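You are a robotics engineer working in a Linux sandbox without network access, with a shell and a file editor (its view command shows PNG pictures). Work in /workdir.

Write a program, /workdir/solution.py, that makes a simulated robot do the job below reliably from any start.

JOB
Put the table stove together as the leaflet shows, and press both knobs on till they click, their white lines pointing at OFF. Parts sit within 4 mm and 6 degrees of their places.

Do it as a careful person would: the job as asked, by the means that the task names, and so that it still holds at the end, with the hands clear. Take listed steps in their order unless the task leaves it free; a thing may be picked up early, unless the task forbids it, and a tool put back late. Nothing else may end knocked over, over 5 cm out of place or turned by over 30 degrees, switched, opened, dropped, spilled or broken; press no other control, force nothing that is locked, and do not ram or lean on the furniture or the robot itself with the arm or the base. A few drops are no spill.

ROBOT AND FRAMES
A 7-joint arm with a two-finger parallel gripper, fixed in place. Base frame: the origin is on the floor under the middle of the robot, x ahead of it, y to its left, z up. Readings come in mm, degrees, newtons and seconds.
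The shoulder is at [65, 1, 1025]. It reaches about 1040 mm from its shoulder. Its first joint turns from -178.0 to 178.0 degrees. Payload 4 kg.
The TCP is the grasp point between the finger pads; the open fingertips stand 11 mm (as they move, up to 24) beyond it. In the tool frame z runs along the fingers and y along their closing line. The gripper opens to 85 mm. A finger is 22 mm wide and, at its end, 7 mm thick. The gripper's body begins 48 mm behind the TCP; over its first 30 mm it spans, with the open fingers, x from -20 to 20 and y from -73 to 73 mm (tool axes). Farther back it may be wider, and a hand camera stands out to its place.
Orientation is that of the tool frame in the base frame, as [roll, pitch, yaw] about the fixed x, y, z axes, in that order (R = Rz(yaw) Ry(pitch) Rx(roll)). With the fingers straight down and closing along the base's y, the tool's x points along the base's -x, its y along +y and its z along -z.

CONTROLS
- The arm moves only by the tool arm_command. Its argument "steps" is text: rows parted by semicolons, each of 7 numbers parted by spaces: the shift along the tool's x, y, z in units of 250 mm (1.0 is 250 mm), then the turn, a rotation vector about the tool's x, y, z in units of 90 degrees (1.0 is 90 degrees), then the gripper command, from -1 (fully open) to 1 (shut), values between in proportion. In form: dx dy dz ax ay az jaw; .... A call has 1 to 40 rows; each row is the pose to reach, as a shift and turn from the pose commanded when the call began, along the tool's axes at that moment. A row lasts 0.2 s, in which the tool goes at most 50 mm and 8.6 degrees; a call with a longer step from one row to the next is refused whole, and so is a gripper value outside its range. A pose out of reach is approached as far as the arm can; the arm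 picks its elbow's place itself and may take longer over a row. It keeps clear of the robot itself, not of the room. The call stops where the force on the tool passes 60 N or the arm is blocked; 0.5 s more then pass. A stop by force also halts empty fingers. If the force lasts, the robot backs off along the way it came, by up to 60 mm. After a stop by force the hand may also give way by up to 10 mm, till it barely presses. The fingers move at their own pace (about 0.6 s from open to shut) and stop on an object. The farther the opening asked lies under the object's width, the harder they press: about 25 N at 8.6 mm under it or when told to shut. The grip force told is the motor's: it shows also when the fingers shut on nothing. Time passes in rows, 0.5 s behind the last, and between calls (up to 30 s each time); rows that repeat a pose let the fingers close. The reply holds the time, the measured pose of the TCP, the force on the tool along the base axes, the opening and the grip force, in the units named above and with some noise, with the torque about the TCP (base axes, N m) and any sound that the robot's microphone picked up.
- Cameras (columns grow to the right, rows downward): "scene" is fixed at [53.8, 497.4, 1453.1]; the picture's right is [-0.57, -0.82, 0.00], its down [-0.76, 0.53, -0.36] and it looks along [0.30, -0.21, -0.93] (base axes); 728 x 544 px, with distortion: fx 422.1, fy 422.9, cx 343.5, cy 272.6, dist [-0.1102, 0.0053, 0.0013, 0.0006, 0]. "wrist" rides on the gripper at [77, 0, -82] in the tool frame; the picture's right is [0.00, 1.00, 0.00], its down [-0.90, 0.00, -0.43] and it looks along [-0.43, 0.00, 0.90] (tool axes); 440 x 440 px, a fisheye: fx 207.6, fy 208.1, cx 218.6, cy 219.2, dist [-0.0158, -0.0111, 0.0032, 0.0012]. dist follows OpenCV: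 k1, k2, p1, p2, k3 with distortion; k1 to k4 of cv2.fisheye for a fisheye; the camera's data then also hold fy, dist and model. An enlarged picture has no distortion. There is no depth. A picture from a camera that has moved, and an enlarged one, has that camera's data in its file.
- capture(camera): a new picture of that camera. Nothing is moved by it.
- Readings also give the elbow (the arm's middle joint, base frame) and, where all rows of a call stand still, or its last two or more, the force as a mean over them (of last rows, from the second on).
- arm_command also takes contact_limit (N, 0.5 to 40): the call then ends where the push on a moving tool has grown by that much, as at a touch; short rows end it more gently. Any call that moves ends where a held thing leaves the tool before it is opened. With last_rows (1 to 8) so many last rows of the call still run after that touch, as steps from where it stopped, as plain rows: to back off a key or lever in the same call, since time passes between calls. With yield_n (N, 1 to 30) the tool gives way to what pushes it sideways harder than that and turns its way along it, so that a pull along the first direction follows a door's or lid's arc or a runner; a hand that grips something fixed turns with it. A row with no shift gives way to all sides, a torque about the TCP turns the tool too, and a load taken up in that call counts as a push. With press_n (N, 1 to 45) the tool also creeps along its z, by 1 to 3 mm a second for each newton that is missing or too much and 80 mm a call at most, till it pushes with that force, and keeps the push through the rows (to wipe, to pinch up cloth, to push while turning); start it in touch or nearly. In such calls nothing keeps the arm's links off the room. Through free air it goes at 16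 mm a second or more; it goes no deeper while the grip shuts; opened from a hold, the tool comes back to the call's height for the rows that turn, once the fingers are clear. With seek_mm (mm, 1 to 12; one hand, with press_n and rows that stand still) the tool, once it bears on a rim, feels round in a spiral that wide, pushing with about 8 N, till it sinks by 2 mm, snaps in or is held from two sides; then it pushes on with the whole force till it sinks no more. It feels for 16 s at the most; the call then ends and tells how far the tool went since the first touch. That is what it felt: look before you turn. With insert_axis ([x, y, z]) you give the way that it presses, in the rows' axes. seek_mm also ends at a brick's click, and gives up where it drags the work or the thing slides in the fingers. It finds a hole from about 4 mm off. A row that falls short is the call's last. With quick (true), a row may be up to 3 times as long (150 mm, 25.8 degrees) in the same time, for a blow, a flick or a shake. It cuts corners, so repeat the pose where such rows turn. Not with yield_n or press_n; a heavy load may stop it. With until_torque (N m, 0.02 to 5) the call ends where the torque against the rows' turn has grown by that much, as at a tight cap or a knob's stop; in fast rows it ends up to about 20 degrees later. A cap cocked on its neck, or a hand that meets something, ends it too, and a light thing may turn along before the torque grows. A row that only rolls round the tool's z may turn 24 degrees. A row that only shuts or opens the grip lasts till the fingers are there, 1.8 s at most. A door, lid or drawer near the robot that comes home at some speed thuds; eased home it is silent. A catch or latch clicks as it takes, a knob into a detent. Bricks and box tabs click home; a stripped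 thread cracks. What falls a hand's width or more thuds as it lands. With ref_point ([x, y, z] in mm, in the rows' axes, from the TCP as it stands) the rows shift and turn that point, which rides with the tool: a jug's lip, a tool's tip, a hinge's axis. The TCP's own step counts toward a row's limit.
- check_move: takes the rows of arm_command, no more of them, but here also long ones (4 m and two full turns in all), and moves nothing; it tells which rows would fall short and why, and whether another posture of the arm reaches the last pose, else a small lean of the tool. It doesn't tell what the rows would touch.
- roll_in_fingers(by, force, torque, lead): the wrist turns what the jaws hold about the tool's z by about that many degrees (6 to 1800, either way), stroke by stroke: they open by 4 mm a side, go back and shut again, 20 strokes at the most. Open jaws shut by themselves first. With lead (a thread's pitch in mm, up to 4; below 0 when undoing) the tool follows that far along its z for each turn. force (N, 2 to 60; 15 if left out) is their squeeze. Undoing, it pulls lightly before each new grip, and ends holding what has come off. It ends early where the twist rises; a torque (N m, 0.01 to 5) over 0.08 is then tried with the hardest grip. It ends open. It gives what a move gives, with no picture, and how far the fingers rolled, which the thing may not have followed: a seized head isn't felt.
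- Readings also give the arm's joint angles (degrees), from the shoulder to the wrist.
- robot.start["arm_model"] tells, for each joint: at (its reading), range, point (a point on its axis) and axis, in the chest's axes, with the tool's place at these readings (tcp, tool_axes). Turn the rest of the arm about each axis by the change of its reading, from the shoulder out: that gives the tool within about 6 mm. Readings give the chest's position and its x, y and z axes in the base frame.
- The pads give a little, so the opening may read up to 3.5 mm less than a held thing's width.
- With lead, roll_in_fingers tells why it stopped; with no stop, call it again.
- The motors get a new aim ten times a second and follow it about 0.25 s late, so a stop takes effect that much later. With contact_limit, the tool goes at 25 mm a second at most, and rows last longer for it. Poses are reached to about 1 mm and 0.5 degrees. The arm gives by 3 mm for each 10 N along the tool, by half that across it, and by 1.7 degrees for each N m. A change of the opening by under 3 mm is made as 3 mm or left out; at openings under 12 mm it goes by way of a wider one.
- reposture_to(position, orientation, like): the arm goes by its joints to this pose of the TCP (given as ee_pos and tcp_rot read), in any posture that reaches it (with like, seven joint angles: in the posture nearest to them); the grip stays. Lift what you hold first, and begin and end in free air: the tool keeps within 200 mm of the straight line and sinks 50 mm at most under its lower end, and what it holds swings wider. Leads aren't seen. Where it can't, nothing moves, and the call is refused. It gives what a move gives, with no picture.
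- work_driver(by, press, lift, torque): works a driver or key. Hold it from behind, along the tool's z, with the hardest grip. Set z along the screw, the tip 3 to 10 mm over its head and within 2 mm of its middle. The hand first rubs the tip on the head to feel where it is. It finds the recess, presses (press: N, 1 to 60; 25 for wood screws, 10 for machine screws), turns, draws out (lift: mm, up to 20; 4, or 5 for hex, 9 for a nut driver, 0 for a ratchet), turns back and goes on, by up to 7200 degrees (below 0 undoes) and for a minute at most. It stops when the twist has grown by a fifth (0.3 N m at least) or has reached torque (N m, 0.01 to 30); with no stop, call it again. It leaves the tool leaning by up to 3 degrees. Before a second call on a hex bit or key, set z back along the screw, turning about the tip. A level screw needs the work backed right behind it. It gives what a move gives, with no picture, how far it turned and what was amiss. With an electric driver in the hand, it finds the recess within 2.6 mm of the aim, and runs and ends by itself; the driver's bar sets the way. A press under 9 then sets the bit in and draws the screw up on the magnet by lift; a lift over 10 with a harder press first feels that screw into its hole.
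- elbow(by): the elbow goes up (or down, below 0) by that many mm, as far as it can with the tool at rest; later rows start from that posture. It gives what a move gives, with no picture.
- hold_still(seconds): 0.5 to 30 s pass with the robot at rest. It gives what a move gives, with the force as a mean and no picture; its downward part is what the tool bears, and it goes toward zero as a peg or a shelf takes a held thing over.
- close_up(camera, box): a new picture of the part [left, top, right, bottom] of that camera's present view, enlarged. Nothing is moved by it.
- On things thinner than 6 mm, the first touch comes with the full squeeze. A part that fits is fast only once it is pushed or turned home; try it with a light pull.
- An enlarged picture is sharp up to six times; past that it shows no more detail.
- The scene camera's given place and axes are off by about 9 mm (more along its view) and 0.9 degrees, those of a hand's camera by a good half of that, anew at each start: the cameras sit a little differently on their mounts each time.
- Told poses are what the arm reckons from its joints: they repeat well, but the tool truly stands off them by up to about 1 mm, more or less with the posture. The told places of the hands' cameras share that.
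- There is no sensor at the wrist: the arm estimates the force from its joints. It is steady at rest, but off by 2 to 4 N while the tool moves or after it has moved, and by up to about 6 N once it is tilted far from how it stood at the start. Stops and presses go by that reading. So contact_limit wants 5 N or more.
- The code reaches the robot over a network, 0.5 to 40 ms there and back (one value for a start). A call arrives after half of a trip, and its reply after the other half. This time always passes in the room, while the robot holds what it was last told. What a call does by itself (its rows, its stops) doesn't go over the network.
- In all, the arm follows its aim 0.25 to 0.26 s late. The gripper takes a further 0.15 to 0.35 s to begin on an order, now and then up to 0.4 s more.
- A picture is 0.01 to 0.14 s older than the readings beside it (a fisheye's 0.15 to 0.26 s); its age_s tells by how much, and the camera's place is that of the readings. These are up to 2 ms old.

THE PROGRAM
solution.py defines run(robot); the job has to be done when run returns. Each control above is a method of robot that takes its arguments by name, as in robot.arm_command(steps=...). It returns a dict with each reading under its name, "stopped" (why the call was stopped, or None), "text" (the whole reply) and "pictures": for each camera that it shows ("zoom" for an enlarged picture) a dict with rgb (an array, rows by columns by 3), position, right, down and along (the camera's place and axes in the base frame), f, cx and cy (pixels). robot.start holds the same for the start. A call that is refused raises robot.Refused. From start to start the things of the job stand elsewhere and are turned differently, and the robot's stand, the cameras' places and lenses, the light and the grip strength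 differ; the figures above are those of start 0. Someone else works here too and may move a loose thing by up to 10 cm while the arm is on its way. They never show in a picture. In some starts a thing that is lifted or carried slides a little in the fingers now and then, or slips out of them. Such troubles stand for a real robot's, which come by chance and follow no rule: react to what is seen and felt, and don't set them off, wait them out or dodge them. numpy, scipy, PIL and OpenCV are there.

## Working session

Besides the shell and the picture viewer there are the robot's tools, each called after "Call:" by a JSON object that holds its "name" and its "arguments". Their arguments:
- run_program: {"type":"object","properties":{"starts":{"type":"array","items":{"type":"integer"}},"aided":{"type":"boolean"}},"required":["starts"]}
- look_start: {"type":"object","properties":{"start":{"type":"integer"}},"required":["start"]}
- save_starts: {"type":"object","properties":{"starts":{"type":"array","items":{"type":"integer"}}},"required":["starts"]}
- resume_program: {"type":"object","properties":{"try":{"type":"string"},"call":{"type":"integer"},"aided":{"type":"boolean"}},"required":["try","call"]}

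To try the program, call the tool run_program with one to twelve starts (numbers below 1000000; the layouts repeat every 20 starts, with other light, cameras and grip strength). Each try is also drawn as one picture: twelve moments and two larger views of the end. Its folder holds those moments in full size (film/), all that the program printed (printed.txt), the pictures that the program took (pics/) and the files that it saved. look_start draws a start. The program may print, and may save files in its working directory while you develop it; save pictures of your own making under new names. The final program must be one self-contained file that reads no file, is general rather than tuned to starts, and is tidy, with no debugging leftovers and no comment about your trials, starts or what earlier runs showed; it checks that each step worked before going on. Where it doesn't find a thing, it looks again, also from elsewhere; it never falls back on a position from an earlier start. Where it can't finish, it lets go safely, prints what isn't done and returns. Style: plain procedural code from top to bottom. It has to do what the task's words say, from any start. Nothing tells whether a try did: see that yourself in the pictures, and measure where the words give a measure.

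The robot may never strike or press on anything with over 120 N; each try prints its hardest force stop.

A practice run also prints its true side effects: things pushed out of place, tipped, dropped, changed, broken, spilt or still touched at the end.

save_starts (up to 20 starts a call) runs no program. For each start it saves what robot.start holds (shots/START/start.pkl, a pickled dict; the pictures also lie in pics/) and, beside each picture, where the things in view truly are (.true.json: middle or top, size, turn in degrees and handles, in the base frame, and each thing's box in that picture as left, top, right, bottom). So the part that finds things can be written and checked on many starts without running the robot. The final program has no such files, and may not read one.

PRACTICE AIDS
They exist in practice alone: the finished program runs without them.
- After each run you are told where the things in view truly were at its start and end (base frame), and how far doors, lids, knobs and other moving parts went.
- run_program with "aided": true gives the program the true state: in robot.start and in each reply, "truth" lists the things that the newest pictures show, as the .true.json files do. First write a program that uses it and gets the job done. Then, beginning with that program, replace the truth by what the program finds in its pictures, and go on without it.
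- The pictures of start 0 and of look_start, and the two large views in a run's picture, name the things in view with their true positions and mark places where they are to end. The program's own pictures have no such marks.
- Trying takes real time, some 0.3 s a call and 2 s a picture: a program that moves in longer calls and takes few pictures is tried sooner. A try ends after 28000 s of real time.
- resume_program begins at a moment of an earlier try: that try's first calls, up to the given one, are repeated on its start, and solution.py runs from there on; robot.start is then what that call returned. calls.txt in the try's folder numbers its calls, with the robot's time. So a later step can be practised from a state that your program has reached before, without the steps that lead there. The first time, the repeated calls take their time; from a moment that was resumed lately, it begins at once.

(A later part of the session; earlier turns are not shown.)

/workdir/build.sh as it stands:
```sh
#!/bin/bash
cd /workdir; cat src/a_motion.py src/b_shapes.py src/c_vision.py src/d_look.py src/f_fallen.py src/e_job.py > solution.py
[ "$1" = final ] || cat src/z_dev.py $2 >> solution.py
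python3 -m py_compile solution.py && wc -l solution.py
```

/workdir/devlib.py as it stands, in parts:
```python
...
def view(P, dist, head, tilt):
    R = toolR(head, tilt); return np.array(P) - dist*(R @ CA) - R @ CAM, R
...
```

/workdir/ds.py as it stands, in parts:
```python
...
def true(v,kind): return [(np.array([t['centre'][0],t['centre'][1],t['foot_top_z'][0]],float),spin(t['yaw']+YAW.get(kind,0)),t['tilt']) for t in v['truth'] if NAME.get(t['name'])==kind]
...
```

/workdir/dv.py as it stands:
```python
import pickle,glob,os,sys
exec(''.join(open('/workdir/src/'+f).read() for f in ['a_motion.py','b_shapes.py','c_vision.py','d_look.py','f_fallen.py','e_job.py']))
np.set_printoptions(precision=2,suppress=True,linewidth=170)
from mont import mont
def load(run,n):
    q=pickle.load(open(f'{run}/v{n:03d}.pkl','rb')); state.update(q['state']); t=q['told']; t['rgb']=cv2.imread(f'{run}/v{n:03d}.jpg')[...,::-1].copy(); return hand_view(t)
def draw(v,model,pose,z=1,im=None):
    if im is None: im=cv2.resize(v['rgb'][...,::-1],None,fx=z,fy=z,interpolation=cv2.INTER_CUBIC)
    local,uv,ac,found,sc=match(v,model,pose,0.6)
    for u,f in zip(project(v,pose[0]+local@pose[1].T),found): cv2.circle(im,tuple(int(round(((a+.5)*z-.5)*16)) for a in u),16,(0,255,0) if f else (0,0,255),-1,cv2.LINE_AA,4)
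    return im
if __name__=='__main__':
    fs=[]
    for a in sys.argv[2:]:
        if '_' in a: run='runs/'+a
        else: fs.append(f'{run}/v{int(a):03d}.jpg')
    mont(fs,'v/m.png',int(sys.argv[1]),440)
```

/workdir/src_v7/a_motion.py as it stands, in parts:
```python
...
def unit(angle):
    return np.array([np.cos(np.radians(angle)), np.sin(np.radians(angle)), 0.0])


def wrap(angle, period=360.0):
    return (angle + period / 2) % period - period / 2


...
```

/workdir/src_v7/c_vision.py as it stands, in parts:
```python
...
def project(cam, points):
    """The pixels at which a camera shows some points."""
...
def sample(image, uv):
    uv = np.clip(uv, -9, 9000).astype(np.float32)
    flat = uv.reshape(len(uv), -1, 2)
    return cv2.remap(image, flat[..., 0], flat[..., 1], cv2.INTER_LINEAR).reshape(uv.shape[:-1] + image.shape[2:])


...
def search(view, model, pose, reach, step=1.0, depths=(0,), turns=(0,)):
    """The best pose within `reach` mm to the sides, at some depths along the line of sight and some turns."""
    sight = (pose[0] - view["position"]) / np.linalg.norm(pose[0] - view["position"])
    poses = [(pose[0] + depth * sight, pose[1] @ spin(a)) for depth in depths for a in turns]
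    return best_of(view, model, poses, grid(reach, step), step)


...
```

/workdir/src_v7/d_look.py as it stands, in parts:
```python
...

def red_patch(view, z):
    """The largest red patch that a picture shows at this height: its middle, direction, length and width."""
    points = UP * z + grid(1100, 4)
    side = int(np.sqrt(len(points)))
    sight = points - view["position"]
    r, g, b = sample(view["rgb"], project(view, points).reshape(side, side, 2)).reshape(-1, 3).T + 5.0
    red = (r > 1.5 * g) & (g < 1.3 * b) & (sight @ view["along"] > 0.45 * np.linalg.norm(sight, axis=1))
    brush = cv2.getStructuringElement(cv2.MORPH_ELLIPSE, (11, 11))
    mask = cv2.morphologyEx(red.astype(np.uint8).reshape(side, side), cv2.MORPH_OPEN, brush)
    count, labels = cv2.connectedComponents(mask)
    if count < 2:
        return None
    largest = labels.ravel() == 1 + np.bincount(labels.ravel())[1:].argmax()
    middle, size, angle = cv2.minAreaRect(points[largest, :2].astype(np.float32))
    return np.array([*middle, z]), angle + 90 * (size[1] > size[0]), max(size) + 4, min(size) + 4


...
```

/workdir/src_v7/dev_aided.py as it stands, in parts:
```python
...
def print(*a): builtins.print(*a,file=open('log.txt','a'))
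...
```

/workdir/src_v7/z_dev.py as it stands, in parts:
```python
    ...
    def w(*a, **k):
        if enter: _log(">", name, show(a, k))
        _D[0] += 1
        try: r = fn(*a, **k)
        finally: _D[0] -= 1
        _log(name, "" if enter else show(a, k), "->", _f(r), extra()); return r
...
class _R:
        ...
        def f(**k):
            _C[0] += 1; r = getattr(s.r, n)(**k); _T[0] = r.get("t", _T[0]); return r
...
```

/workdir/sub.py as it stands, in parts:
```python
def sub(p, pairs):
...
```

View /workdir/v/m.png

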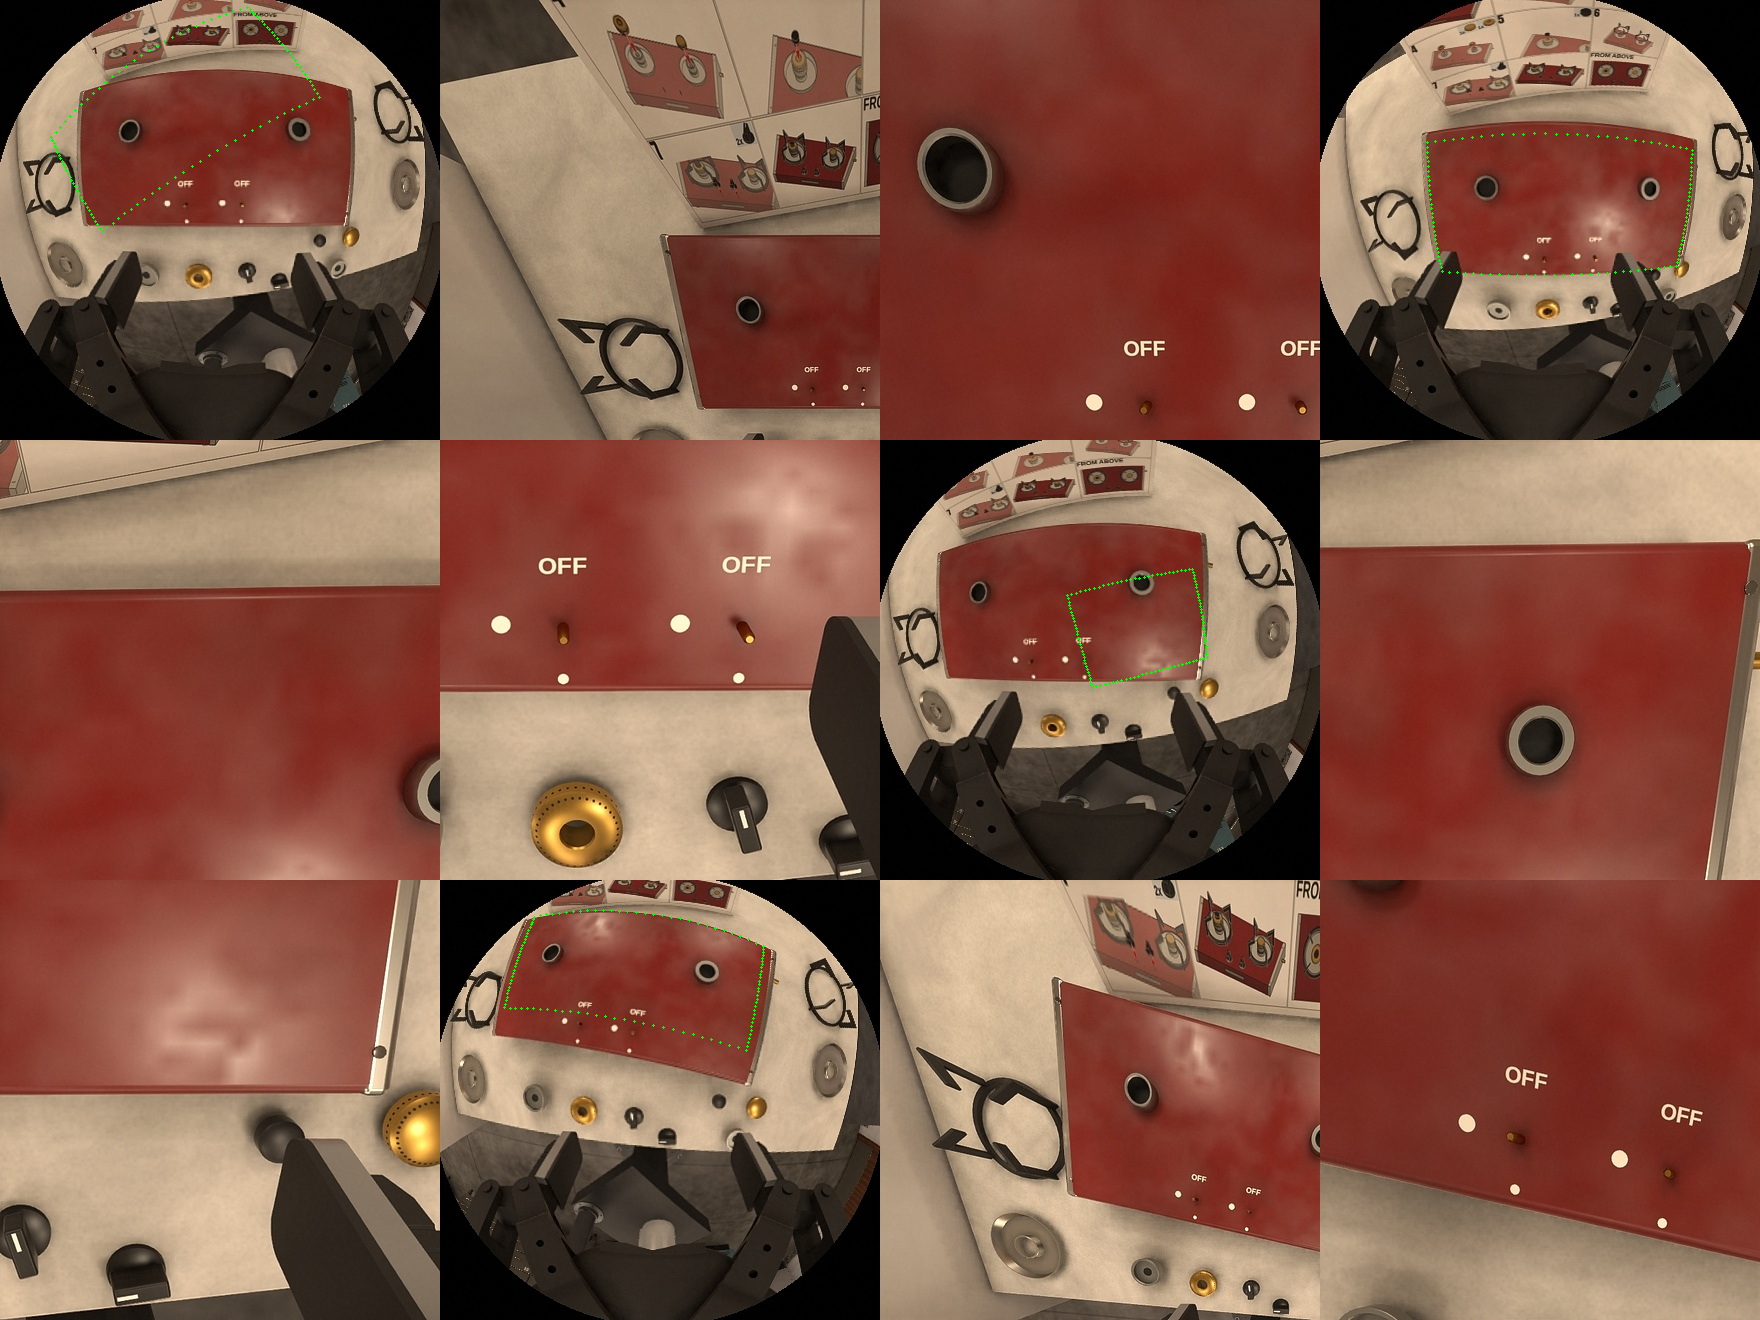

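```bash
cd /workdir; ls runs/038_start156/pics | head; ls shots | wc -l; ls shots/$(ls shots | head -1) shots/$(ls shots | head -1)/pics; cat t_red.py | head -40; cat runs/038_start156/pics/001*.json | head -c 900
```

```text
000_scene.json
000_scene.png
000_wrist.json
000_wrist.png
001_scene.json
001_scene.png
005_wrist.json
005_wrist.png
006_zoom.json
006_zoom.png
20
shots/0:
pics
start.pkl

shots/0/pics:
000_scene.json
000_scene.png
000_scene.true.json
000_wrist.json
000_wrist.png
000_wrist.true.json
from ds import *
def red_patches(view, z, step=4.0):
    """The red patches that a picture shows at this height, largest first: middle, direction and size of each."""
    points = UP * z + grid(1100, step)
    sight = points - view["position"]
    r, g, b = sample(view["rgb"], project(view, points).reshape(-1, int(len(points) ** 0.5), 2)).reshape(-1, 3).T + 5.0
    red = (r > 1.5 * g) & (g < 1.3 * b) & (sight @ view["along"] > 0.45 * np.linalg.norm(sight, axis=1))
    mask = red.astype(np.uint8).reshape(int(len(points) ** 0.5), -1)
    m0=mask.copy()
    mask = cv2.morphologyEx(mask, cv2.MORPH_OPEN, cv2.getStructuringElement(cv2.MORPH_ELLIPSE, (11, 11)))
    count, labels, stats, _ = cv2.connectedComponentsWithStats(mask)
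    patches = []
    for label in sorted(range(1, count), key=lambda k: -stats[k, cv2.CC_STAT_AREA])[:3]:
        middle, size, angle = cv2.minAreaRect(points[labels.ravel() == label, :2].astype(np.float32))
        patches.append((np.array([*middle, z]), angle + 90 * (size[1] > size[0]), np.sort(size)[::-1]+step))
    return patches,m0*100+mask*155
ims=[]
for s in range(20):
    d=pickle.load(open(f'/workdir/shots/{s}/start.pkl','rb')); v=d['pictures']['scene']; T=json.load(open(glob.glob(f'/workdir/shots/{s}/**/*scene.true.json',recursive=True)[0]))
    T=T if isinstance(T,list) else T['things']; st=[t for t in T if t['name']=='table stove'][0]
    P,m=red_patches(v,800); print(s,[(np.round(p[:2]-st['centre'][:2]).tolist(),round(wrap(a-st['yaw'],180)),sz.round().tolist()) for p,a,sz in P]); ims.append(cv2.cvtColor(m[180:,180:],cv2.COLOR_GRAY2BGR))
for run in RUNS[:10]:
    v=load(files(run,'survey')[0]); P,m=red_patches(v,810); st=state['stove']; print(run[-7:],[(np.round(p[:2]-st[0][:2]).tolist(),round(wrap(a-angle_of(st[1][:,0]),180),1),sz.round().tolist()) for p,a,sz in P]); ims.append(cv2.cvtColor(m[180:,180:],cv2.COLOR_GRAY2BGR))
mont(ims,'v/m.png',6,260)
{"position": [219.7, 647.2, 1452.5], "right": [-0.991, 0.134, 0.0], "down": [0.1307, 0.9666, -0.2207], "along": [-0.0296, -0.2187, -0.9753], "f": 400.3, "cx": 343.5, "cy": 272.6, "fy": 401.1, "dist": [-0.1102, 0.0053, 0.0013, 0.0006, 0], "model": "radial", "age_s": 0.054}
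```

```bash
cd /workdir; cat > t25.py <<'E'
exec(open("dv.py").read().split("if __name__")[0])
import json,re
def pic(f):
    d={k:(np.array(x) if isinstance(x,list) else x) for k,x in json.load(open(f[:-4]+'.json')).items()}; d['rgb']=cv2.imread(f)[...,::-1].copy(); return d
stoves={}
for s in range(20):
    T=json.load(open(f'shots/{s}/pics/000_scene.true.json')); T=T if isinstance(T,list) else T['things']; st=[t for t in T if t['name']=='table stove'][0]
    stoves[s]=(np.array([*st['centre'][:2],810.])-unit(st['yaw'])*10.7,st['yaw'])
data={}
for run in sorted(glob.glob('runs/0*_start*')):
    s=int(run.split('start')[1]); sc=sorted(glob.glob(run+'/pics/*_scene.png')); wr=sorted(glob.glob(run+'/pics/*_wrist.png'))
    if int(run[5:8])<13 or len(sc)<2 or len(wr)<2 or not sc[1].endswith('001_scene.png'): continue
    data[s]=[pic(sc[1])]+[pic(f) for f in wr[1:(5 if s==156 else 2)]]
if __name__=='__main__':
  print(len(data))
  R=[]
  for s,vs in data.items():
    p,yaw=stoves[s%20]; P=p+np.array([unit(yaw)*x+unit(yaw+90)*y for x in range(-220,221,10) for y in range(-110,111,10)])
    for v in vs[:2]:
        r,g,b=sample(v['rgb'],project(v,P)).T+5.0
        px=v['rgb'].reshape(-1,3)+5.0; w=np.median(px[px[:,1]>np.percentile(px[:,1],80)],0); w=w/w[1]
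        R.append([s,v['model']=='fisheye',np.median(r/g),np.median(g/b),np.percentile(g/b,90),w[0],1/w[2],np.median(r/g)/w[0],np.median(g/b)*w[2],np.percentile(g/b,90)*w[2]])
  R=np.array(R)
  for k in (0,1):
    print('cols r/g g/b g/b90 | white r/g g/b | balanced r/g g/b g/b90'); print(np.percentile(R[R[:,1]==k][:,2:],[0,5,50,95,100],axis=0))
  print(R[np.argsort(-R[:,4])[:6]])
E
python3 t25.py
```

```text
103
cols r/g g/b g/b90 | white r/g g/b | balanced r/g g/b g/b90
[[1.6  1.   1.04 0.94 0.99 1.54 0.99 1.03]
 [1.68 1.04 1.08 1.01 1.03 1.62 1.   1.04]
 [2.19 1.12 1.16 1.05 1.08 2.08 1.03 1.07]
 [2.45 1.18 1.22 1.1  1.14 2.26 1.04 1.09]
 [3.26 1.32 1.43 1.4  1.24 2.32 1.07 1.15]]
cols r/g g/b g/b90 | white r/g g/b | balanced r/g g/b g/b90
[[1.94 1.02 1.04 0.94 1.   2.02 1.01 1.04]
 [2.11 1.06 1.09 1.   1.04 2.05 1.01 1.04]
 [2.21 1.12 1.16 1.05 1.09 2.09 1.02 1.06]
 [2.31 1.17 1.22 1.1  1.14 2.14 1.03 1.08]
 [2.44 1.25 1.3  1.14 1.2  2.16 1.04 1.09]]
[[150.     0.     3.26   1.32   1.43   1.4    1.24   2.32   1.07   1.15]
 [156.     1.     2.44   1.25   1.3    1.14   1.2    2.13   1.04   1.08]
 [ 22.     0.     2.49   1.21   1.29   1.1    1.15   2.25   1.05   1.12]
 [111.     1.     2.28   1.21   1.25   1.1    1.17   2.06   1.03   1.07]
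 [  2.     1.     2.28   1.19   1.24   1.09   1.15   2.09   1.03   1.08]
 [ 26.     1.     2.26   1.19   1.24   1.07   1.15   2.11   1.04   1.08]]
```

```bash
cd /workdir; cat > t20.py <<'E'
from sub import sub
sub('src/d_look.py',[
('''def red_patch(view, z):
''','''def white_of(view):
    """The colour of the brightest fifth of a whole picture, which shows the cast of the light and the camera."""
    pixels = view["rgb"].reshape(-1, 3) + 5.0
    return np.median(pixels[pixels[:, 1] >= np.percentile(pixels[:, 1], 80)], axis=0)


def red_patch(view, z):
'''),
('''    r, g, b = sample(view["rgb"], project(view, points).reshape(side, side, 2)).reshape(-1, 3).T + 5.0
''','''    colours = sample(view["rgb"], project(view, points).reshape(side, side, 2)).reshape(-1, 3) + 5.0
    r, g, b = (colours / white_of(view)).T
''')])
E
python3 t20.py; cat > t26.py <<'E'
__name__='x'
exec(open("t25.py").read())
new=white_of
for name in ('old','new'):
    white_of=new if name=='new' else (lambda v: np.ones(3))
    R=[]
    for s,vs in data.items():
        p,yaw=stoves[s%20]
        for v in vs:
            pt=red_patch(v,800.)
            R.append([s,v['model']=='fisheye']+([np.linalg.norm((pt[0]-p)[:2]),abs(wrap(pt[1]-yaw,180)),pt[2],pt[2]/pt[3]] if pt else [999]*4))
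    R=np.array(R); print(name)
    for k in (0,1):
        Q=R[R[:,1]==k]; print(np.percentile(Q[:,2:],[0,5,50,95,100],axis=0)); print('worst',Q[np.argsort(-Q[:,2])[:4]].round(1).tolist())
        if k: print('not whole',Q[(Q[:,5]<1.75)|(Q[:,5]>1.95)].round(2).tolist())
E
python3 t26.py
```

```text
old
[[  1.76   0.   308.1    1.12]
 [  3.88   0.05 487.96   1.39]
 [ 17.     0.51 504.35   1.84]
 [ 53.45   6.49 530.12   1.87]
 [999.   999.   999.   999.  ]]
worst [[150.0, 0.0, 999.0, 999.0, 999.0, 999.0], [131.0, 0.0, 180.6, 45.0, 340.0, 1.7], [22.0, 0.0, 94.8, 0.1, 308.1, 1.5], [25.0, 0.0, 76.6, 87.1, 367.6, 1.1]]
[[  0.53   0.   220.13   1.31]
 [  1.71   0.   498.86   1.86]
 [  5.73   0.35 512.05   1.88]
 [ 12.54   1.   535.03   1.89]
 [149.45  12.19 538.98   3.19]]
worst [[156.0, 1.0, 149.5, 12.2, 220.1, 1.3], [156.0, 1.0, 103.5, 0.8, 378.6, 3.2], [156.0, 1.0, 15.5, 0.5, 506.1, 1.8], [158.0, 1.0, 15.0, 0.2, 522.3, 1.9]]
not whole [[156.0, 1.0, 103.45, 0.82, 378.61, 3.19], [156.0, 1.0, 8.45, 0.84, 519.31, 2.04], [156.0, 1.0, 149.45, 12.19, 220.13, 1.31]]
new
[[  1.87   0.   336.     1.12]
 [  3.84   0.03 453.02   1.38]
 [ 16.95   0.52 503.46   1.84]
 [ 53.74   3.27 524.17   1.87]
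 [181.19  87.5  556.4    2.12]]
worst [[131.0, 0.0, 181.2, 45.0, 336.0, 1.7], [31.0, 0.0, 88.9, 0.0, 357.6, 1.1], [17.0, 0.0, 81.3, 1.0, 357.6, 1.2], [25.0, 0.0, 76.0, 87.5, 366.0, 1.1]]
[[  0.52   0.   493.32   1.86]
 [  1.83   0.   499.61   1.87]
 [  5.63   0.31 511.58   1.88]
 [ 12.     1.   534.47   1.89]
 [ 14.71   1.19 538.88   1.9 ]]
worst [[158.0, 1.0, 14.7, 0.3, 521.7, 1.9], [2.0, 1.0, 13.3, 0.7, 525.3, 1.9], [156.0, 1.0, 12.8, 0.3, 523.5, 1.9], [128.0, 1.0, 12.7, 0.4, 537.2, 1.9]]
not whole []
```

```bash
cd /workdir; cat > t27.py <<'E'
import re,glob,numpy as np,collections,sys
np.set_printoptions(precision=2,suppress=True,linewidth=170)
D=collections.defaultdict(list)
for lg in sorted(sum((glob.glob(f'runs/{r}_start*/log.txt') for r in sys.argv[1:]),[])):
    tag=lg[5:-8].replace('start','')
    for l in open(lg):
        m=re.search(r'> fit_part \((.*?) \(',l)
        if m: kind=m[1]
        m=re.search(r'(p\d+)\] measure \((.*?) \[(.*?)\]y.*? (\d+)\) -> \(\[(.*?)\]y.*? ([\d.]+)\)',l)
        if m: D[m[2],m[4]].append((float(m[6]),tag+m[1]))
        m=re.search(r'(p\d+)\] check_hold  -> (\w+) .* q ([\d.]+)',l)
        if m and m[2]=='True': D[kind,'hold'].append((float(m[3]),tag+m[1]))
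for k in sorted(D):
    if k[1] in('3','5','31'): continue
    v=sorted(D[k]); print(k,len(v),np.percentile([x for x,_ in v],[10,50]),' '.join(f'{x:.2f}:{t}' for x,t in v[:4] if x<0.68))
E
python3 t27.py 025 028 038
```

```text
('cap', '12') 37 [0.87 0.97] 
('cap', '4') 37 [0.95 1.  ] 0.00:028_124p71
('cap', '8') 35 [0.97 0.98] 
('cap', 'hold') 71 [0.96 1.  ] 
('dots', '6') 70 [1. 1.] 
('knob', '12') 75 [0.91 0.93] 0.51:038_149p113
('knob', '4') 73 [0.91 0.93] 0.00:028_134p98 0.00:038_158p92
('knob', '8') 73 [0.93 0.93] 0.19:038_149p101 0.20:038_149p102 0.21:038_149p100
('knob', 'hold') 142 [0.92 0.95] 
('large cup', '12') 38 [0.94 0.97] 
('large cup', '4') 38 [0.93 0.95] 0.00:028_133p43
('large cup', '6') 35 [0.91 0.94] 
('large cup', '8') 35 [0.94 0.96] 
('large cup', 'hold') 73 [0.9  0.94] 
('large head', '12') 38 [0.98 0.99] 
('large head', '4') 38 [0.94 0.97] 
('large head', '6') 35 [0.98 0.99] 
('large head', '8') 35 [0.98 0.99] 
('large head', 'hold') 73 [0.85 0.93] 
('large tube', '6') 71 [0.89 1.  ] 
('small cup', '12') 38 [0.97 0.98] 
('small cup', '4') 38 [0.94 0.98] 0.00:025_113p50 0.00:028_127p50 0.00:028_132p50
('small cup', '6') 36 [0.92 0.94] 
('small cup', '8') 35 [0.97 0.98] 
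('small cup', 'hold') 70 [0.92 0.95] 
('small head', '12') 38 [0.96 0.99] 
('small head', '4') 37 [0.92 0.95] 
('small head', '8') 38 [0.97 0.99] 0.27:038_148p81 0.27:038_148p82 0.35:038_148p83
('small head', 'hold') 73 [0.85 0.9 ] 
('small tube', '6') 70 [0.88 1.  ] 
('support', '12') 73 [0.77 0.85] 
('support', '4') 73 [0.71 0.81] 
('support', '8') 70 [0.71 0.77] 0.64:028_126p82 0.65:028_126p89 0.66:025_120p82 0.66:028_125p88
('support', 'hold') 143 [0.68 0.78] 0.61:028_129p89 0.63:028_127p94 0.64:028_134p93 0.65:028_126p87
('tray', '12') 84 [0.85 0.89] 
('tray', '4') 84 [0.85 0.91] 0.06:038_156p38 0.09:025_116p36 0.10:025_115p29 0.14:038_150p30
('tray', '6') 70 [0.78 0.8 ] 
('tray', '8') 71 [0.93 0.96] 
('tray', 'hold') 148 [0.86 0.92] 
```

```bash
cd /workdir; rm -rf src_v8; cp -r src src_v8; ./build.sh final; awk 'length>120' solution.py; python3 -m pyflakes solution.py 2>&1 | head -5; python3 - <<'E'
import ast,re
s=open('solution.py').read(); t=ast.parse(s)
names=[n.name for n in t.body if isinstance(n,ast.FunctionDef)]+[x.id for n in t.body if isinstance(n,ast.Assign) for tg in n.targets for x in ast.walk(tg) if isinstance(x,ast.Name)]
print('unused:',[n for n in names if len(re.findall(r'\b'+n+r'\b',s))<2])
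print('suspect words:',re.findall(r'(?im)^.*\b(?:debug|trial|truth|open\(|pickle|todo|start \d+)\b.*$',s))
E
```

```text
1529 solution.py
python3.13: No module named pyflakes
unused: ['run']
suspect words: []
```

Call:
{"name": "run_program", "arguments": {"starts": [160,161,162,163,164,165,166,167,168,169,170,171]}}

```text
start 160: the program ran to its end; ended at 558 s after 472 calls; force stops 0; side effects: none; picture: runs/039_start160/film.png
truly, at the start (base frame, mm): table stove middle [508.0, 479.0, 782.0], turned -46.0 degrees; drip tray middle [117.0, 695.0, 746.0], turned -61.0 degrees; large burner cup middle [173.0, 529.0, 756.0], turned 41.0 degrees; large burner head middle [257.0, 424.0, 749.0], turned -8.0 degrees; pan support middle [256.0, 853.0, 772.0], turned 63.0 degrees; drip tray middle [677.0, 94.0, 746.0], turned 42.0 degrees; small burner cup middle [504.0, 183.0, 756.0], turned 35.0 degrees; small burner head middle [433.0, 224.0, 749.0], turned -37.0 degrees; pan support middle [908.0, 300.0, 772.0], turned 52.0 degrees; simmer cap middle [286.0, 691.0, 749.0], turned -103.0 degrees; stove knob middle [328.0, 349.0, 753.0], turned 32.0 degrees; stove knob middle [393.0, 293.0, 753.0], turned 82.0 degrees
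truly, at the end (base frame, mm): table stove middle [508.0, 479.0, 782.0], turned -46.0 degrees; drip tray middle [428.0, 605.0, 816.0], turned -91.0 degrees; large burner cup middle [427.0, 605.0, 828.0], turned 25.0 degrees; large burner head middle [427.0, 605.0, 847.0], turned -9.0 degrees; pan support middle [428.0, 605.0, 842.0], turned 44.0 degrees; drip tray middle [616.0, 412.0, 816.0], turned 64.0 degrees; small burner cup middle [617.0, 411.0, 828.0], turned 43.0 degrees; small burner head middle [617.0, 411.0, 847.0], turned -30.0 degrees; pan support middle [617.0, 411.0, 842.0], turned 45.0 degrees; simmer cap middle [428.0, 605.0, 858.0], turned -178.0 degrees; stove knob middle [401.0, 453.0, 824.0], turned -45.0 degrees; stove knob middle [464.0, 388.0, 824.0], turned -46.0 degrees; stove leaflet middle [765.0, 670.0, 873.0], turned -48.0 degrees
The stove is put together, with both knobs at OFF.

start 161: the program ran to its end; ended at 612 s after 538 calls; force stops 0; side effects: none; picture: runs/039_start161/film.png
truly, at the start (base frame, mm): table stove middle [423.0, 499.0, 782.0], turned -40.0 degrees; drip tray middle [-18.0, 665.0, 746.0], turned -177.0 degrees; large burner cup middle [71.0, 495.0, 756.0], turned -31.0 degrees; large burner head middle [122.0, 425.0, 749.0], turned -42.0 degrees; pan support middle [190.0, 820.0, 772.0], turned 51.0 degrees; drip tray middle [604.0, 68.0, 746.0], turned 95.0 degrees; small burner cup middle [454.0, 123.0, 756.0], turned -146.0 degrees; small burner head middle [398.0, 235.0, 749.0], turned -29.0 degrees; pan support middle [754.0, 249.0, 772.0], turned -26.0 degrees; simmer cap middle [279.0, 329.0, 749.0], turned -105.0 degrees; stove knob middle [206.0, 382.0, 753.0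], turned -58.0 degrees; stove knob middle [344.0, 288.0, 753.0], turned -70.0 degrees
truly, at the end (base frame, mm): table stove middle [423.0, 499.0, 782.0], turned -40.0 degrees; drip tray middle [330.0, 615.0, 816.0], turned -176.0 degrees; large burner cup middle [330.0, 615.0, 828.0], turned -60.0 degrees; large burner head middle [330.0, 615.0, 847.0], turned -56.0 degrees; pan support middle [190.0, 820.0, 772.0], turned 51.0 degrees; drip tray middle [538.0, 443.0, 816.0], turned 139.0 degrees; small burner cup middle [537.0, 443.0, 828.0], turned -124.0 degrees; small burner head middle [538.0, 442.0, 847.0], turned -21.0 degrees; pan support middle [754.0, 249.0, 772.0], turned -26.0 degrees; stove knob middle [200.0, 384.0, 753.0], turned -50.0 degrees; stove knob middle [344.0, 288.0, 753.0], turned -70.0 degrees; stove leaflet middle [596.0, 758.0, 873.0], turned -47.0 degrees
Not done: cap, support, support, knob, knob

start 162: the program ran to its end; ended at 540 s after 471 calls; force stops 0; side effects: none; picture: runs/039_start162/film.png
truly, at the start (base frame, mm): table stove middle [455.0, 521.0, 782.0], turned -53.0 degrees; drip tray middle [-26.0, 720.0, 746.0], turned -144.0 degrees; large burner cup middle [82.0, 563.0, 756.0], turned -86.0 degrees; large burner head middle [164.0, 476.0, 749.0], turned -63.0 degrees; pan support middle [214.0, 857.0, 772.0], turned -27.0 degrees; drip tray middle [631.0, 18.0, 746.0], turned -9.0 degrees; small burner cup middle [541.0, 133.0, 756.0], turned 158.0 degrees; small burner head middle [407.0, 263.0, 749.0], turned -45.0 degrees; pan support middle [828.0, 237.0, 772.0], turned 154.0 degrees; simmer cap middle [206.0, 413.0, 749.0], turned -61.0 degrees; stove knob middle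 [260.0, 345.0, 753.0], turned -153.0 degrees; stove knob middle [330.0, 309.0, 753.0], turned -75.0 degrees
truly, at the end (base frame, mm): table stove middle [455.0, 521.0, 782.0], turned -53.0 degrees; drip tray middle [391.0, 654.0, 816.0], turned -148.0 degrees; large burner cup middle [390.0, 655.0, 828.0], turned -106.0 degrees; large burner head middle [391.0, 655.0, 847.0], turned -81.0 degrees; pan support middle [390.0, 655.0, 842.0], turned -53.0 degrees; drip tray middle [554.0, 440.0, 816.0], turned 6.0 degrees; small burner cup middle [555.0, 440.0, 828.0], turned -167.0 degrees; small burner head middle [555.0, 440.0, 847.0], turned -41.0 degrees; pan support middle [555.0, 440.0, 842.0], turned -142.0 degrees; simmer cap middle [391.0, 656.0, 858.0], turned -64.0 degrees; stove knob middle [345.0, 507.0, 824.0], turned -52.0 degrees; stove knob middle [400.0, 436.0, 824.0], turned -52.0 degrees; stove leaflet middle [674.0, 720.0, 873.0], turned -47.0 degrees
The stove is put together, with both knobs at OFF.

start 163: the program ran to its end; ended at 544 s after 481 calls; force stops 0; side effects: none; picture: runs/039_start163/film.png
truly, at the start (base frame, mm): table stove middle [452.0, 430.0, 782.0], turned -45.0 degrees; drip tray middle [74.0, 676.0, 746.0], turned -147.0 degrees; large burner cup middle [123.0, 487.0, 756.0], turned -61.0 degrees; large burner head middle [190.0, 425.0, 749.0], turned -56.0 degrees; pan support middle [243.0, 811.0, 772.0], turned 88.0 degrees; drip tray middle [674.0, 1.0, 746.0], turned -93.0 degrees; small burner cup middle [493.0, 81.0, 756.0], turned -113.0 degrees; small burner head middle [429.0, 171.0, 749.0], turned -118.0 degrees; pan support middle [895.0, 233.0, 772.0], turned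 -17.0 degrees; simmer cap middle [329.0, 312.0, 749.0], turned -148.0 degrees; stove knob middle [241.0, 362.0, 753.0], turned -127.0 degrees; stove knob middle [335.0, 228.0, 753.0], turned -20.0 degrees
truly, at the end (base frame, mm): table stove middle [452.0, 430.0, 782.0], turned -45.0 degrees; drip tray middle [372.0, 555.0, 816.0], turned -143.0 degrees; large burner cup middle [372.0, 556.0, 828.0], turned -60.0 degrees; large burner head middle [372.0, 556.0, 847.0], turned -54.0 degrees; pan support middle [371.0, 556.0, 842.0], turned 134.0 degrees; drip tray middle [560.0, 363.0, 816.0], turned -69.0 degrees; small burner cup middle [561.0, 363.0, 828.0], turned -92.0 degrees; small burner head middle [561.0, 363.0, 847.0], turned -112.0 degrees; pan support middle [560.0, 363.0, 842.0], turned -46.0 degrees; simmer cap middle [372.0, 557.0, 858.0], turned -131.0 degrees; stove knob middle [345.0, 404.0, 824.0], turned -45.0 degrees; stove knob middle [408.0, 340.0, 824.0], turned -45.0 degrees
The stove is put together, with both knobs at OFF.

start 164: the program ran to its end; ended at 520 s after 447 calls; force stops 0; side effects: none; picture: runs/039_start164/film.png
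truly, at the start (base frame, mm): table stove middle [444.0, 445.0, 782.0], turned -46.0 degrees; drip tray middle [51.0, 601.0, 746.0], turned 122.0 degrees; large burner cup middle [153.0, 458.0, 756.0], turned 62.0 degrees; large burner head middle [243.0, 357.0, 749.0], turned -69.0 degrees; pan support middle [304.0, 848.0, 772.0], turned -40.0 degrees; drip tray middle [635.0, -26.0, 746.0], turned -27.0 degrees; small burner cup middle [440.0, 99.0, 756.0], turned 87.0 degrees; small burner head middle [368.0, 156.0, 749.0], turned -31.0 degrees; pan support middle [755.0, 168.0, 772.0], turned -30.0 degrees; simmer cap middle [190.0, 305.0, 749.0], turned -48.0 degrees; stove knob middle [236.0, 243.0, 753.0], turned 110.0 degrees; stove knob middle [320.0, 218.0, 753.0], turned -50.0 degrees
truly, at the end (base frame, mm): table stove middle [444.0, 445.0, 782.0], turned -46.0 degrees; drip tray middle [364.0, 571.0, 816.0], turned 95.0 degrees; large burner cup middle [365.0, 571.0, 828.0], turned 50.0 degrees; large burner head middle [364.0, 572.0, 847.0], turned -66.0 degrees; pan support middle [364.0, 571.0, 842.0], turned -46.0 degrees; drip tray middle [553.0, 378.0, 816.0], turned -19.0 degrees; small burner cup middle [553.0, 377.0, 828.0], turned 117.0 degrees; small burner head middle [553.0, 377.0, 847.0], turned -23.0 degrees; pan support middle [553.0, 378.0, 842.0], turned -46.0 degrees; simmer cap middle [365.0, 572.0, 858.0], turned -62.0 degrees; stove knob middle [400.0, 355.0, 824.0], turned -46.0 degrees; stove knob middle [337.0, 420.0, 824.0], turned -46.0 degrees
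The stove is put together, with both knobs at OFF.

start 165: the program ran to its end; ended at 535 s after 451 calls; force stops 0; side effects: none; picture: runs/039_start165/film.png
truly, at the start (base frame, mm): table stove middle [592.0, 456.0, 782.0], turned 137.0 degrees; drip tray middle [121.0, 649.0, 746.0], turned -33.0 degrees; large burner cup middle [240.0, 503.0, 756.0], turned 66.0 degrees; large burner head middle [290.0, 417.0, 749.0], turned -65.0 degrees; pan support middle [376.0, 809.0, 772.0], turned 64.0 degrees; drip tray middle [767.0, 69.0, 746.0], turned -108.0 degrees; small burner cup middle [374.0, 279.0, 756.0], turned 137.0 degrees; small burner head middle [475.0, 197.0, 749.0], turned -91.0 degrees; pan support middle [927.0, 210.0, 772.0], turned 61.0 degrees; simmer cap middle [432.0, 308.0, 749.0], turned -138.0 degrees; stove knob middle [393.0, 378.0, 753.0], turned 130.0 degrees; stove knob middle [532.0, 246.0, 753.0], turned -60.0 degrees
truly, at the end (base frame, mm): table stove middle [592.0, 456.0, 782.0], turned 137.0 degrees; drip tray middle [482.0, 519.0, 816.0], turned -45.0 degrees; large burner cup middle [679.0, 335.0, 828.0], turned 18.0 degrees; large burner head middle [679.0, 335.0, 847.0], turned -99.0 degrees; pan support middle [482.0, 519.0, 842.0], turned 47.0 degrees; drip tray middle [679.0, 335.0, 816.0], turned -81.0 degrees; small burner cup middle [481.0, 518.0, 828.0], turned 141.0 degrees; small burner head middle [481.0, 519.0, 847.0], turned -72.0 degrees; pan support middle [679.0, 336.0, 842.0], turned 47.0 degrees; simmer cap middle [679.0, 334.0, 858.0], turned -158.0 degrees; stove knob middle [631.0, 549.0, 824.0], turned 137.0 degrees; stove knob middle [697.0, 488.0, 824.0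], turned 136.0 degrees; stove leaflet middle [791.0, 670.0, 873.0], turned -53.0 degrees
The stove is put together, with both knobs at OFF.

start 166: the program ran to its end; ended at 700 s after 617 calls; force stops 0; side effects: none; picture: runs/039_start166/film.png
truly, at the start (base frame, mm): table stove middle [540.0, 507.0, 782.0], turned -43.0 degrees; drip tray middle [109.0, 678.0, 746.0], turned 22.0 degrees; large burner cup middle [227.0, 451.0, 756.0], turned 42.0 degrees; large burner head middle [352.0, 387.0, 749.0], turned 47.0 degrees; pan support middle [293.0, 835.0, 772.0], turned 164.0 degrees; drip tray middle [691.0, 21.0, 746.0], turned 91.0 degrees; small burner cup middle [564.0, 160.0, 756.0], turned -59.0 degrees; small burner head middle [505.0, 205.0, 749.0], turned 144.0 degrees; pan support middle [911.0, 257.0, 772.0], turned -167.0 degrees; simmer cap middle [425.0, 333.0, 749.0], turned 123.0 degrees; stove knob middle [373.0, 274.0, 753.0], turned 179.0 degrees; stove knob middle [497.0, 288.0, 753.0], turned -48.0 degrees
truly, at the end (base frame, mm): table stove middle [540.0, 507.0, 782.0], turned -43.0 degrees; drip tray middle [455.0, 630.0, 816.0], turned 4.0 degrees; large burner cup middle [456.0, 630.0, 828.0], turned 71.0 degrees; large burner head middle [456.0, 630.0, 847.0], turned 58.0 degrees; pan support middle [456.0, 630.0, 842.0], turned 136.0 degrees; drip tray middle [651.0, 444.0, 816.0], turned 126.0 degrees; small burner cup middle [652.0, 444.0, 828.0], turned -39.0 degrees; small burner head middle [652.0, 444.0, 847.0], turned 149.0 degrees; pan support middle [651.0, 444.0, 842.0], turned 137.0 degrees; simmer cap middle [457.0, 630.0, 858.0], turned 135.0 degrees; stove knob middle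 [500.0, 415.0, 824.0], turned -43.0 degrees; stove knob middle [434.0, 477.0, 824.0], turned -43.0 degrees; stove leaflet middle [747.0, 713.0, 873.0], turned -52.0 degrees
The stove is put together, with both knobs at OFF.

start 167: the program ran to its end; ended at 560 s after 472 calls; force stops 0; side effects: none; picture: runs/039_start167/film.png
truly, at the start (base frame, mm): table stove middle [476.0, 511.0, 782.0], turned -49.0 degrees; drip tray middle [33.0, 665.0, 746.0], turned -136.0 degrees; large burner cup middle [118.0, 529.0, 756.0], turned -45.0 degrees; large burner head middle [233.0, 445.0, 749.0], turned -16.0 degrees; pan support middle [189.0, 805.0, 772.0], turned -19.0 degrees; drip tray middle [678.0, 97.0, 746.0], turned -150.0 degrees; small burner cup middle [520.0, 182.0, 756.0], turned 2.0 degrees; small burner head middle [419.0, 207.0, 749.0], turned -45.0 degrees; pan support middle [874.0, 262.0, 772.0], turned 102.0 degrees; simmer cap middle [282.0, 392.0, 749.0], turned 91.0 degrees; stove knob middle [337.0, 338.0, 753.0], turned -39.0 degrees; stove knob middle [360.0, 268.0, 753.0], turned 69.0 degrees
truly, at the end (base frame, mm): table stove middle [476.0, 511.0, 782.0], turned -49.0 degrees; drip tray middle [402.0, 640.0, 816.0], turned -162.0 degrees; large burner cup middle [402.0, 641.0, 828.0], turned -69.0 degrees; large burner head middle [402.0, 641.0, 847.0], turned -25.0 degrees; pan support middle [402.0, 641.0, 842.0], turned -48.0 degrees; drip tray middle [581.0, 438.0, 816.0], turned -127.0 degrees; small burner cup middle [580.0, 438.0, 828.0], turned 16.0 degrees; small burner head middle [581.0, 438.0, 847.0], turned -32.0 degrees; pan support middle [580.0, 438.0, 842.0], turned 41.0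 degrees; simmer cap middle [402.0, 641.0, 858.0], turned 96.0 degrees; stove knob middle [368.0, 490.0, 824.0], turned -49.0 degrees; stove knob middle [427.0, 423.0, 824.0], turned -49.0 degrees; stove leaflet middle [650.0, 756.0, 873.0], turned -51.0 degrees
The stove is put together, with both knobs at OFF.

start 168: the program ran to its end; ended at 543 s after 475 calls; force stops 0; side effects: none; picture: runs/039_start168/film.png
truly, at the start (base frame, mm): table stove middle [503.0, 438.0, 782.0], turned -51.0 degrees; drip tray middle [83.0, 589.0, 746.0], turned 166.0 degrees; large burner cup middle [179.0, 433.0, 756.0], turned -43.0 degrees; large burner head middle [242.0, 378.0, 749.0], turned -30.0 degrees; pan support middle [264.0, 812.0, 772.0], turned 1.0 degrees; drip tray middle [683.0, 35.0, 746.0], turned 171.0 degrees; small burner cup middle [510.0, 109.0, 756.0], turned -133.0 degrees; small burner head middle [454.0, 175.0, 749.0], turned -38.0 degrees; pan support middle [870.0, 187.0, 772.0], turned -102.0 degrees; simmer cap middle [305.0, 309.0, 749.0], turned -49.0 degrees; stove knob middle [366.0, 289.0, 753.0], turned -29.0 degrees; stove knob middle [414.0, 236.0, 753.0], turned -75.0 degrees
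truly, at the end (base frame, mm): table stove middle [503.0, 438.0, 782.0], turned -51.0 degrees; drip tray middle [434.0, 571.0, 816.0], turned 135.0 degrees; large burner cup middle [434.0, 571.0, 828.0], turned -71.0 degrees; large burner head middle [434.0, 571.0, 847.0], turned -43.0 degrees; pan support middle [435.0, 571.0, 842.0], turned 39.0 degrees; drip tray middle [605.0, 362.0, 816.0], turned -164.0 degrees; small burner cup middle [605.0, 360.0, 828.0], turned -109.0 degrees; small burner head middle [605.0, 361.0, 847.0], turned -29.0 degrees; pan support middle [605.0, 362.0, 842.0], turned -141.0 degrees; simmer cap middle [433.0, 571.0, 858.0], turned -32.0 degrees; stove knob middle [394.0, 421.0, 824.0], turned -51.0 degrees; stove knob middle [451.0, 352.0, 824.0], turned -51.0 degrees
The stove is put together, with both knobs at OFF.

start 169: the program ran to its end; ended at 519 s after 449 calls; force stops 0; side effects: none; picture: runs/039_start169/film.png
truly, at the start (base frame, mm): table stove middle [569.0, 458.0, 782.0], turned -46.0 degrees; drip tray middle [138.0, 674.0, 746.0], turned -101.0 degrees; large burner cup middle [233.0, 509.0, 756.0], turned -71.0 degrees; large burner head middle [330.0, 397.0, 749.0], turned -114.0 degrees; pan support middle [300.0, 844.0, 772.0], turned 82.0 degrees; drip tray middle [750.0, 88.0, 746.0], turned -23.0 degrees; small burner cup middle [538.0, 188.0, 756.0], turned -99.0 degrees; small burner head middle [852.0, 279.0, 749.0], turned 110.0 degrees; pan support middle [969.0, 194.0, 772.0], turned -32.0 degrees; simmer cap middle [305.0, 319.0, 749.0], turned -121.0 degrees; stove knob middle [381.0, 310.0, 753.0], turned -26.0 degrees; stove knob middle [450.0, 264.0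, 753.0], turned -140.0 degrees
truly, at the end (base frame, mm): table stove middle [569.0, 458.0, 782.0], turned -46.0 degrees; drip tray middle [491.0, 583.0, 816.0], turned -136.0 degrees; large burner cup middle [490.0, 584.0, 828.0], turned -92.0 degrees; large burner head middle [491.0, 584.0, 847.0], turned -118.0 degrees; pan support middle [490.0, 584.0, 842.0], turned 134.0 degrees; drip tray middle [678.0, 389.0, 816.0], turned -4.0 degrees; small burner cup middle [678.0, 389.0, 828.0], turned -95.0 degrees; small burner head middle [677.0, 389.0, 847.0], turned 85.0 degrees; pan support middle [677.0, 390.0, 842.0], turned -46.0 degrees; simmer cap middle [492.0, 584.0, 858.0], turned -126.0 degrees; stove knob middle [462.0, 432.0, 824.0], turned -46.0 degrees; stove knob middle [525.0, 368.0, 824.0], turned -46.0 degrees; stove leaflet middle [713.0, 708.0, 873.0], turned -44.0 degrees
The stove is put together, with both knobs at OFF.

start 170: the program ran to its end; ended at 564 s after 472 calls; force stops 0; side effects: none; picture: runs/039_start170/film.png
truly, at the start (base frame, mm): table stove middle [378.0, 494.0, 782.0], turned -41.0 degrees; drip tray middle [-85.0, 709.0, 746.0], turned 116.0 degrees; large burner cup middle [17.0, 522.0, 756.0], turned 154.0 degrees; large burner head middle [93.0, 448.0, 749.0], turned -55.0 degrees; pan support middle [147.0, 836.0, 772.0], turned -51.0 degrees; drip tray middle [535.0, 114.0, 746.0], turned -52.0 degrees; small burner cup middle [379.0, 139.0, 756.0], turned -95.0 degrees; small burner head middle [344.0, 235.0, 749.0], turned 13.0 degrees; pan support middle [682.0, 218.0, 772.0], turned -47.0 degrees; simmer cap middle [169.0, 408.0, 749.0], turned -150.0 degrees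; stove knob middle [189.0, 339.0, 753.0], turned -35.0 degrees; stove knob middle [249.0, 291.0, 753.0], turned 148.0 degrees
truly, at the end (base frame, mm): table stove middle [378.0, 494.0, 782.0], turned -41.0 degrees; drip tray middle [288.0, 612.0, 816.0], turned 107.0 degrees; large burner cup middle [287.0, 612.0, 828.0], turned 131.0 degrees; large burner head middle [287.0, 612.0, 847.0], turned -65.0 degrees; pan support middle [288.0, 613.0, 842.0], turned -40.0 degrees; drip tray middle [492.0, 436.0, 816.0], turned -27.0 degrees; small burner cup middle [493.0, 436.0, 828.0], turned -71.0 degrees; small burner head middle [492.0, 436.0, 847.0], turned 24.0 degrees; pan support middle [492.0, 437.0, 842.0], turned -41.0 degrees; simmer cap middle [287.0, 613.0, 858.0], turned -160.0 degrees; stove knob middle [274.0, 459.0, 824.0], turned -41.0 degrees; stove knob middle [342.0, 400.0, 824.0], turned -40.0 degrees
The stove is put together, with both knobs at OFF.

start 171: the program ran to its end; ended at 545 s after 471 calls; force stops 0; side effects: none; picture: runs/039_start171/film.png
truly, at the start (base frame, mm): table stove middle [545.0, 402.0, 782.0], turned -45.0 degrees; drip tray middle [46.0, 647.0, 746.0], turned -136.0 degrees; large burner cup middle [126.0, 536.0, 756.0], turned 49.0 degrees; large burner head middle [246.0, 417.0, 749.0], turned -141.0 degrees; pan support middle [311.0, 841.0, 772.0], turned -67.0 degrees; drip tray middle [694.0, -64.0, 746.0], turned 73.0 degrees; small burner cup middle [629.0, 66.0, 756.0], turned 141.0 degrees; small burner head middle [553.0, 130.0, 749.0], turned 99.0 degrees; pan support middle [880.0, 159.0, 772.0], turned -82.0 degrees; simmer cap middle [225.0, 324.0,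 749.0], turned 34.0 degrees; stove knob middle [316.0, 370.0, 753.0], turned -51.0 degrees; stove knob middle [401.0, 243.0, 753.0], turned -113.0 degrees
truly, at the end (base frame, mm): table stove middle [545.0, 402.0, 782.0], turned -45.0 degrees; drip tray middle [462.0, 526.0, 816.0], turned -144.0 degrees; large burner cup middle [462.0, 527.0, 828.0], turned 11.0 degrees; large burner head middle [463.0, 527.0, 847.0], turned -144.0 degrees; pan support middle [462.0, 526.0, 842.0], turned -45.0 degrees; drip tray middle [654.0, 336.0, 816.0], turned 73.0 degrees; small burner cup middle [654.0, 336.0, 828.0], turned 126.0 degrees; small burner head middle [655.0, 337.0, 847.0], turned 98.0 degrees; pan support middle [655.0, 336.0, 842.0], turned -135.0 degrees; simmer cap middle [463.0, 528.0, 858.0], turned 26.0 degrees; stove knob middle [438.0, 374.0, 824.0], turned -45.0 degrees; stove knob middle [502.0, 311.0, 824.0], turned -44.0 degrees; stove leaflet middle [743.0, 598.0, 873.0], turned -41.0 degrees
The stove is put together, with both knobs at OFF.
```

```bash
cd /workdir; cp solution.py solution_039.py; ls runs/039_start161/pics/*.png | sed 's/.*pics.//' | tr '\n' ' ' | sed 's/.png//g' | cut -c600-1900; echo; sed -n '280,345p' runs/039_start161/calls.txt | cut -c1-90
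```

```text
st 271_zoom 276_zoom 284_zoom 288_zoom 289_zoom 300_zoom 304_wrist 305_zoom 310_zoom 316_zoom 322_wrist 323_zoom 325_zoom 326_zoom 327_wrist 328_zoom 329_zoom 330_zoom 331_zoom 332_wrist 333_zoom 336_wrist 337_zoom 338_zoom 339_zoom 340_wrist 341_zoom 342_zoom 343_zoom 344_zoom 345_zoom 346_wrist 350_wrist 351_wrist 352_zoom 353_zoom 354_zoom 355_zoom 356_zoom 359_wrist 360_zoom 361_zoom 362_wrist 363_zoom 365_zoom 366_zoom 367_zoom 368_zoom 371_wrist 372_zoom 373_zoom 374_zoom 378_wrist 379_zoom 383_zoom 395_zoom 402_wrist 403_zoom 404_zoom 405_zoom 406_wrist 407_zoom 408_zoom 409_zoom 410_zoom 411_zoom 412_zoom 416_wrist 417_zoom 418_zoom 419_zoom 420_wrist 421_zoom 422_zoom 423_zoom 424_zoom 425_zoom 426_zoom 429_wrist 430_wrist 431_zoom 432_zoom 433_zoom 434_zoom 435_zoom 439_wrist 440_zoom 441_wrist 442_zoom 443_zoom 444_zoom 445_zoom 446_zoom 449_wrist 450_zoom 451_zoom 452_wrist 453_zoom 454_zoom 455_wrist 456_wrist 457_zoom 461_wrist 462_zoom 463_wrist 464_zoom 465_zoom 466_zoom 467_zoom 468_zoom 471_wrist 472_wrist 473_zoom 474_zoom 475_zoom 476_zoom 477_zoom 481_wrist 482_zoom 483_zoom 484_zoom 485_wrist 486_zoom 487_zoom 488_zoom 489_zoom 490_zoom 491_zoom 494_wrist 495_zoom 496_zoom 497_zoom 498_wrist 499_zoom 500_zoom 501_zoom 502_zoom 503_zoom 506_wrist 507_zoom 508_

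280 322.7 s hold_still
281 322.7 s close_up
282 324.4 s arm_command
283 326.1 s arm_command
284 327.4 s arm_command
285 328.7 s arm_command
286 329.7 s hold_still
287 329.7 s capture
288 330.9 s close_up
289 330.9 s close_up
290 330.9 s close_up
291 330.9 s capture
292 336.8 s close_up
293 336.8 s close_up
294 336.8 s close_up
295 336.8 s close_up
296 336.8 s capture
297 336.8 s close_up
298 338.5 s arm_command
299 339.5 s hold_still
300 339.5 s capture
301 340.6 s close_up
302 340.7 s close_up
303 340.7 s close_up
304 340.7 s capture
305 346.9 s close_up
306 346.9 s close_up
307 346.9 s close_up
308 346.9 s close_up
309 347.0 s close_up
310 347.0 s capture
311 351.1 s arm_command
312 352.1 s hold_still
313 352.1 s capture
314 353.1 s capture
315 359.4 s close_up
316 359.4 s close_up
317 359.5 s close_up
318 359.5 s close_up
319 359.5 s close_up
320 362.2 s arm_command
321 363.2 s hold_still
322 363.2 s capture
323 364.4 s close_up
324 364.4 s close_up
325 364.4 s capture
326 370.2 s close_up
327 370.3 s close_up
328 370.3 s close_up
329 370.3 s close_up
330 370.3 s close_up
331 373.4 s arm_command
332 374.4 s hold_still
333 374.4 s capture
334 375.4 s close_up
335 375.4 s close_up
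336 375.4 s close_up
337 376.8 s arm_command
338 378.1 s arm_command
339 379.1 s hold_still
340 379.1 s capture
341 379.5 s close_up
342 380.8 s arm_command
343 382.1 s arm_command
344 383.1 s hold_still
345 383.1 s close_up
```

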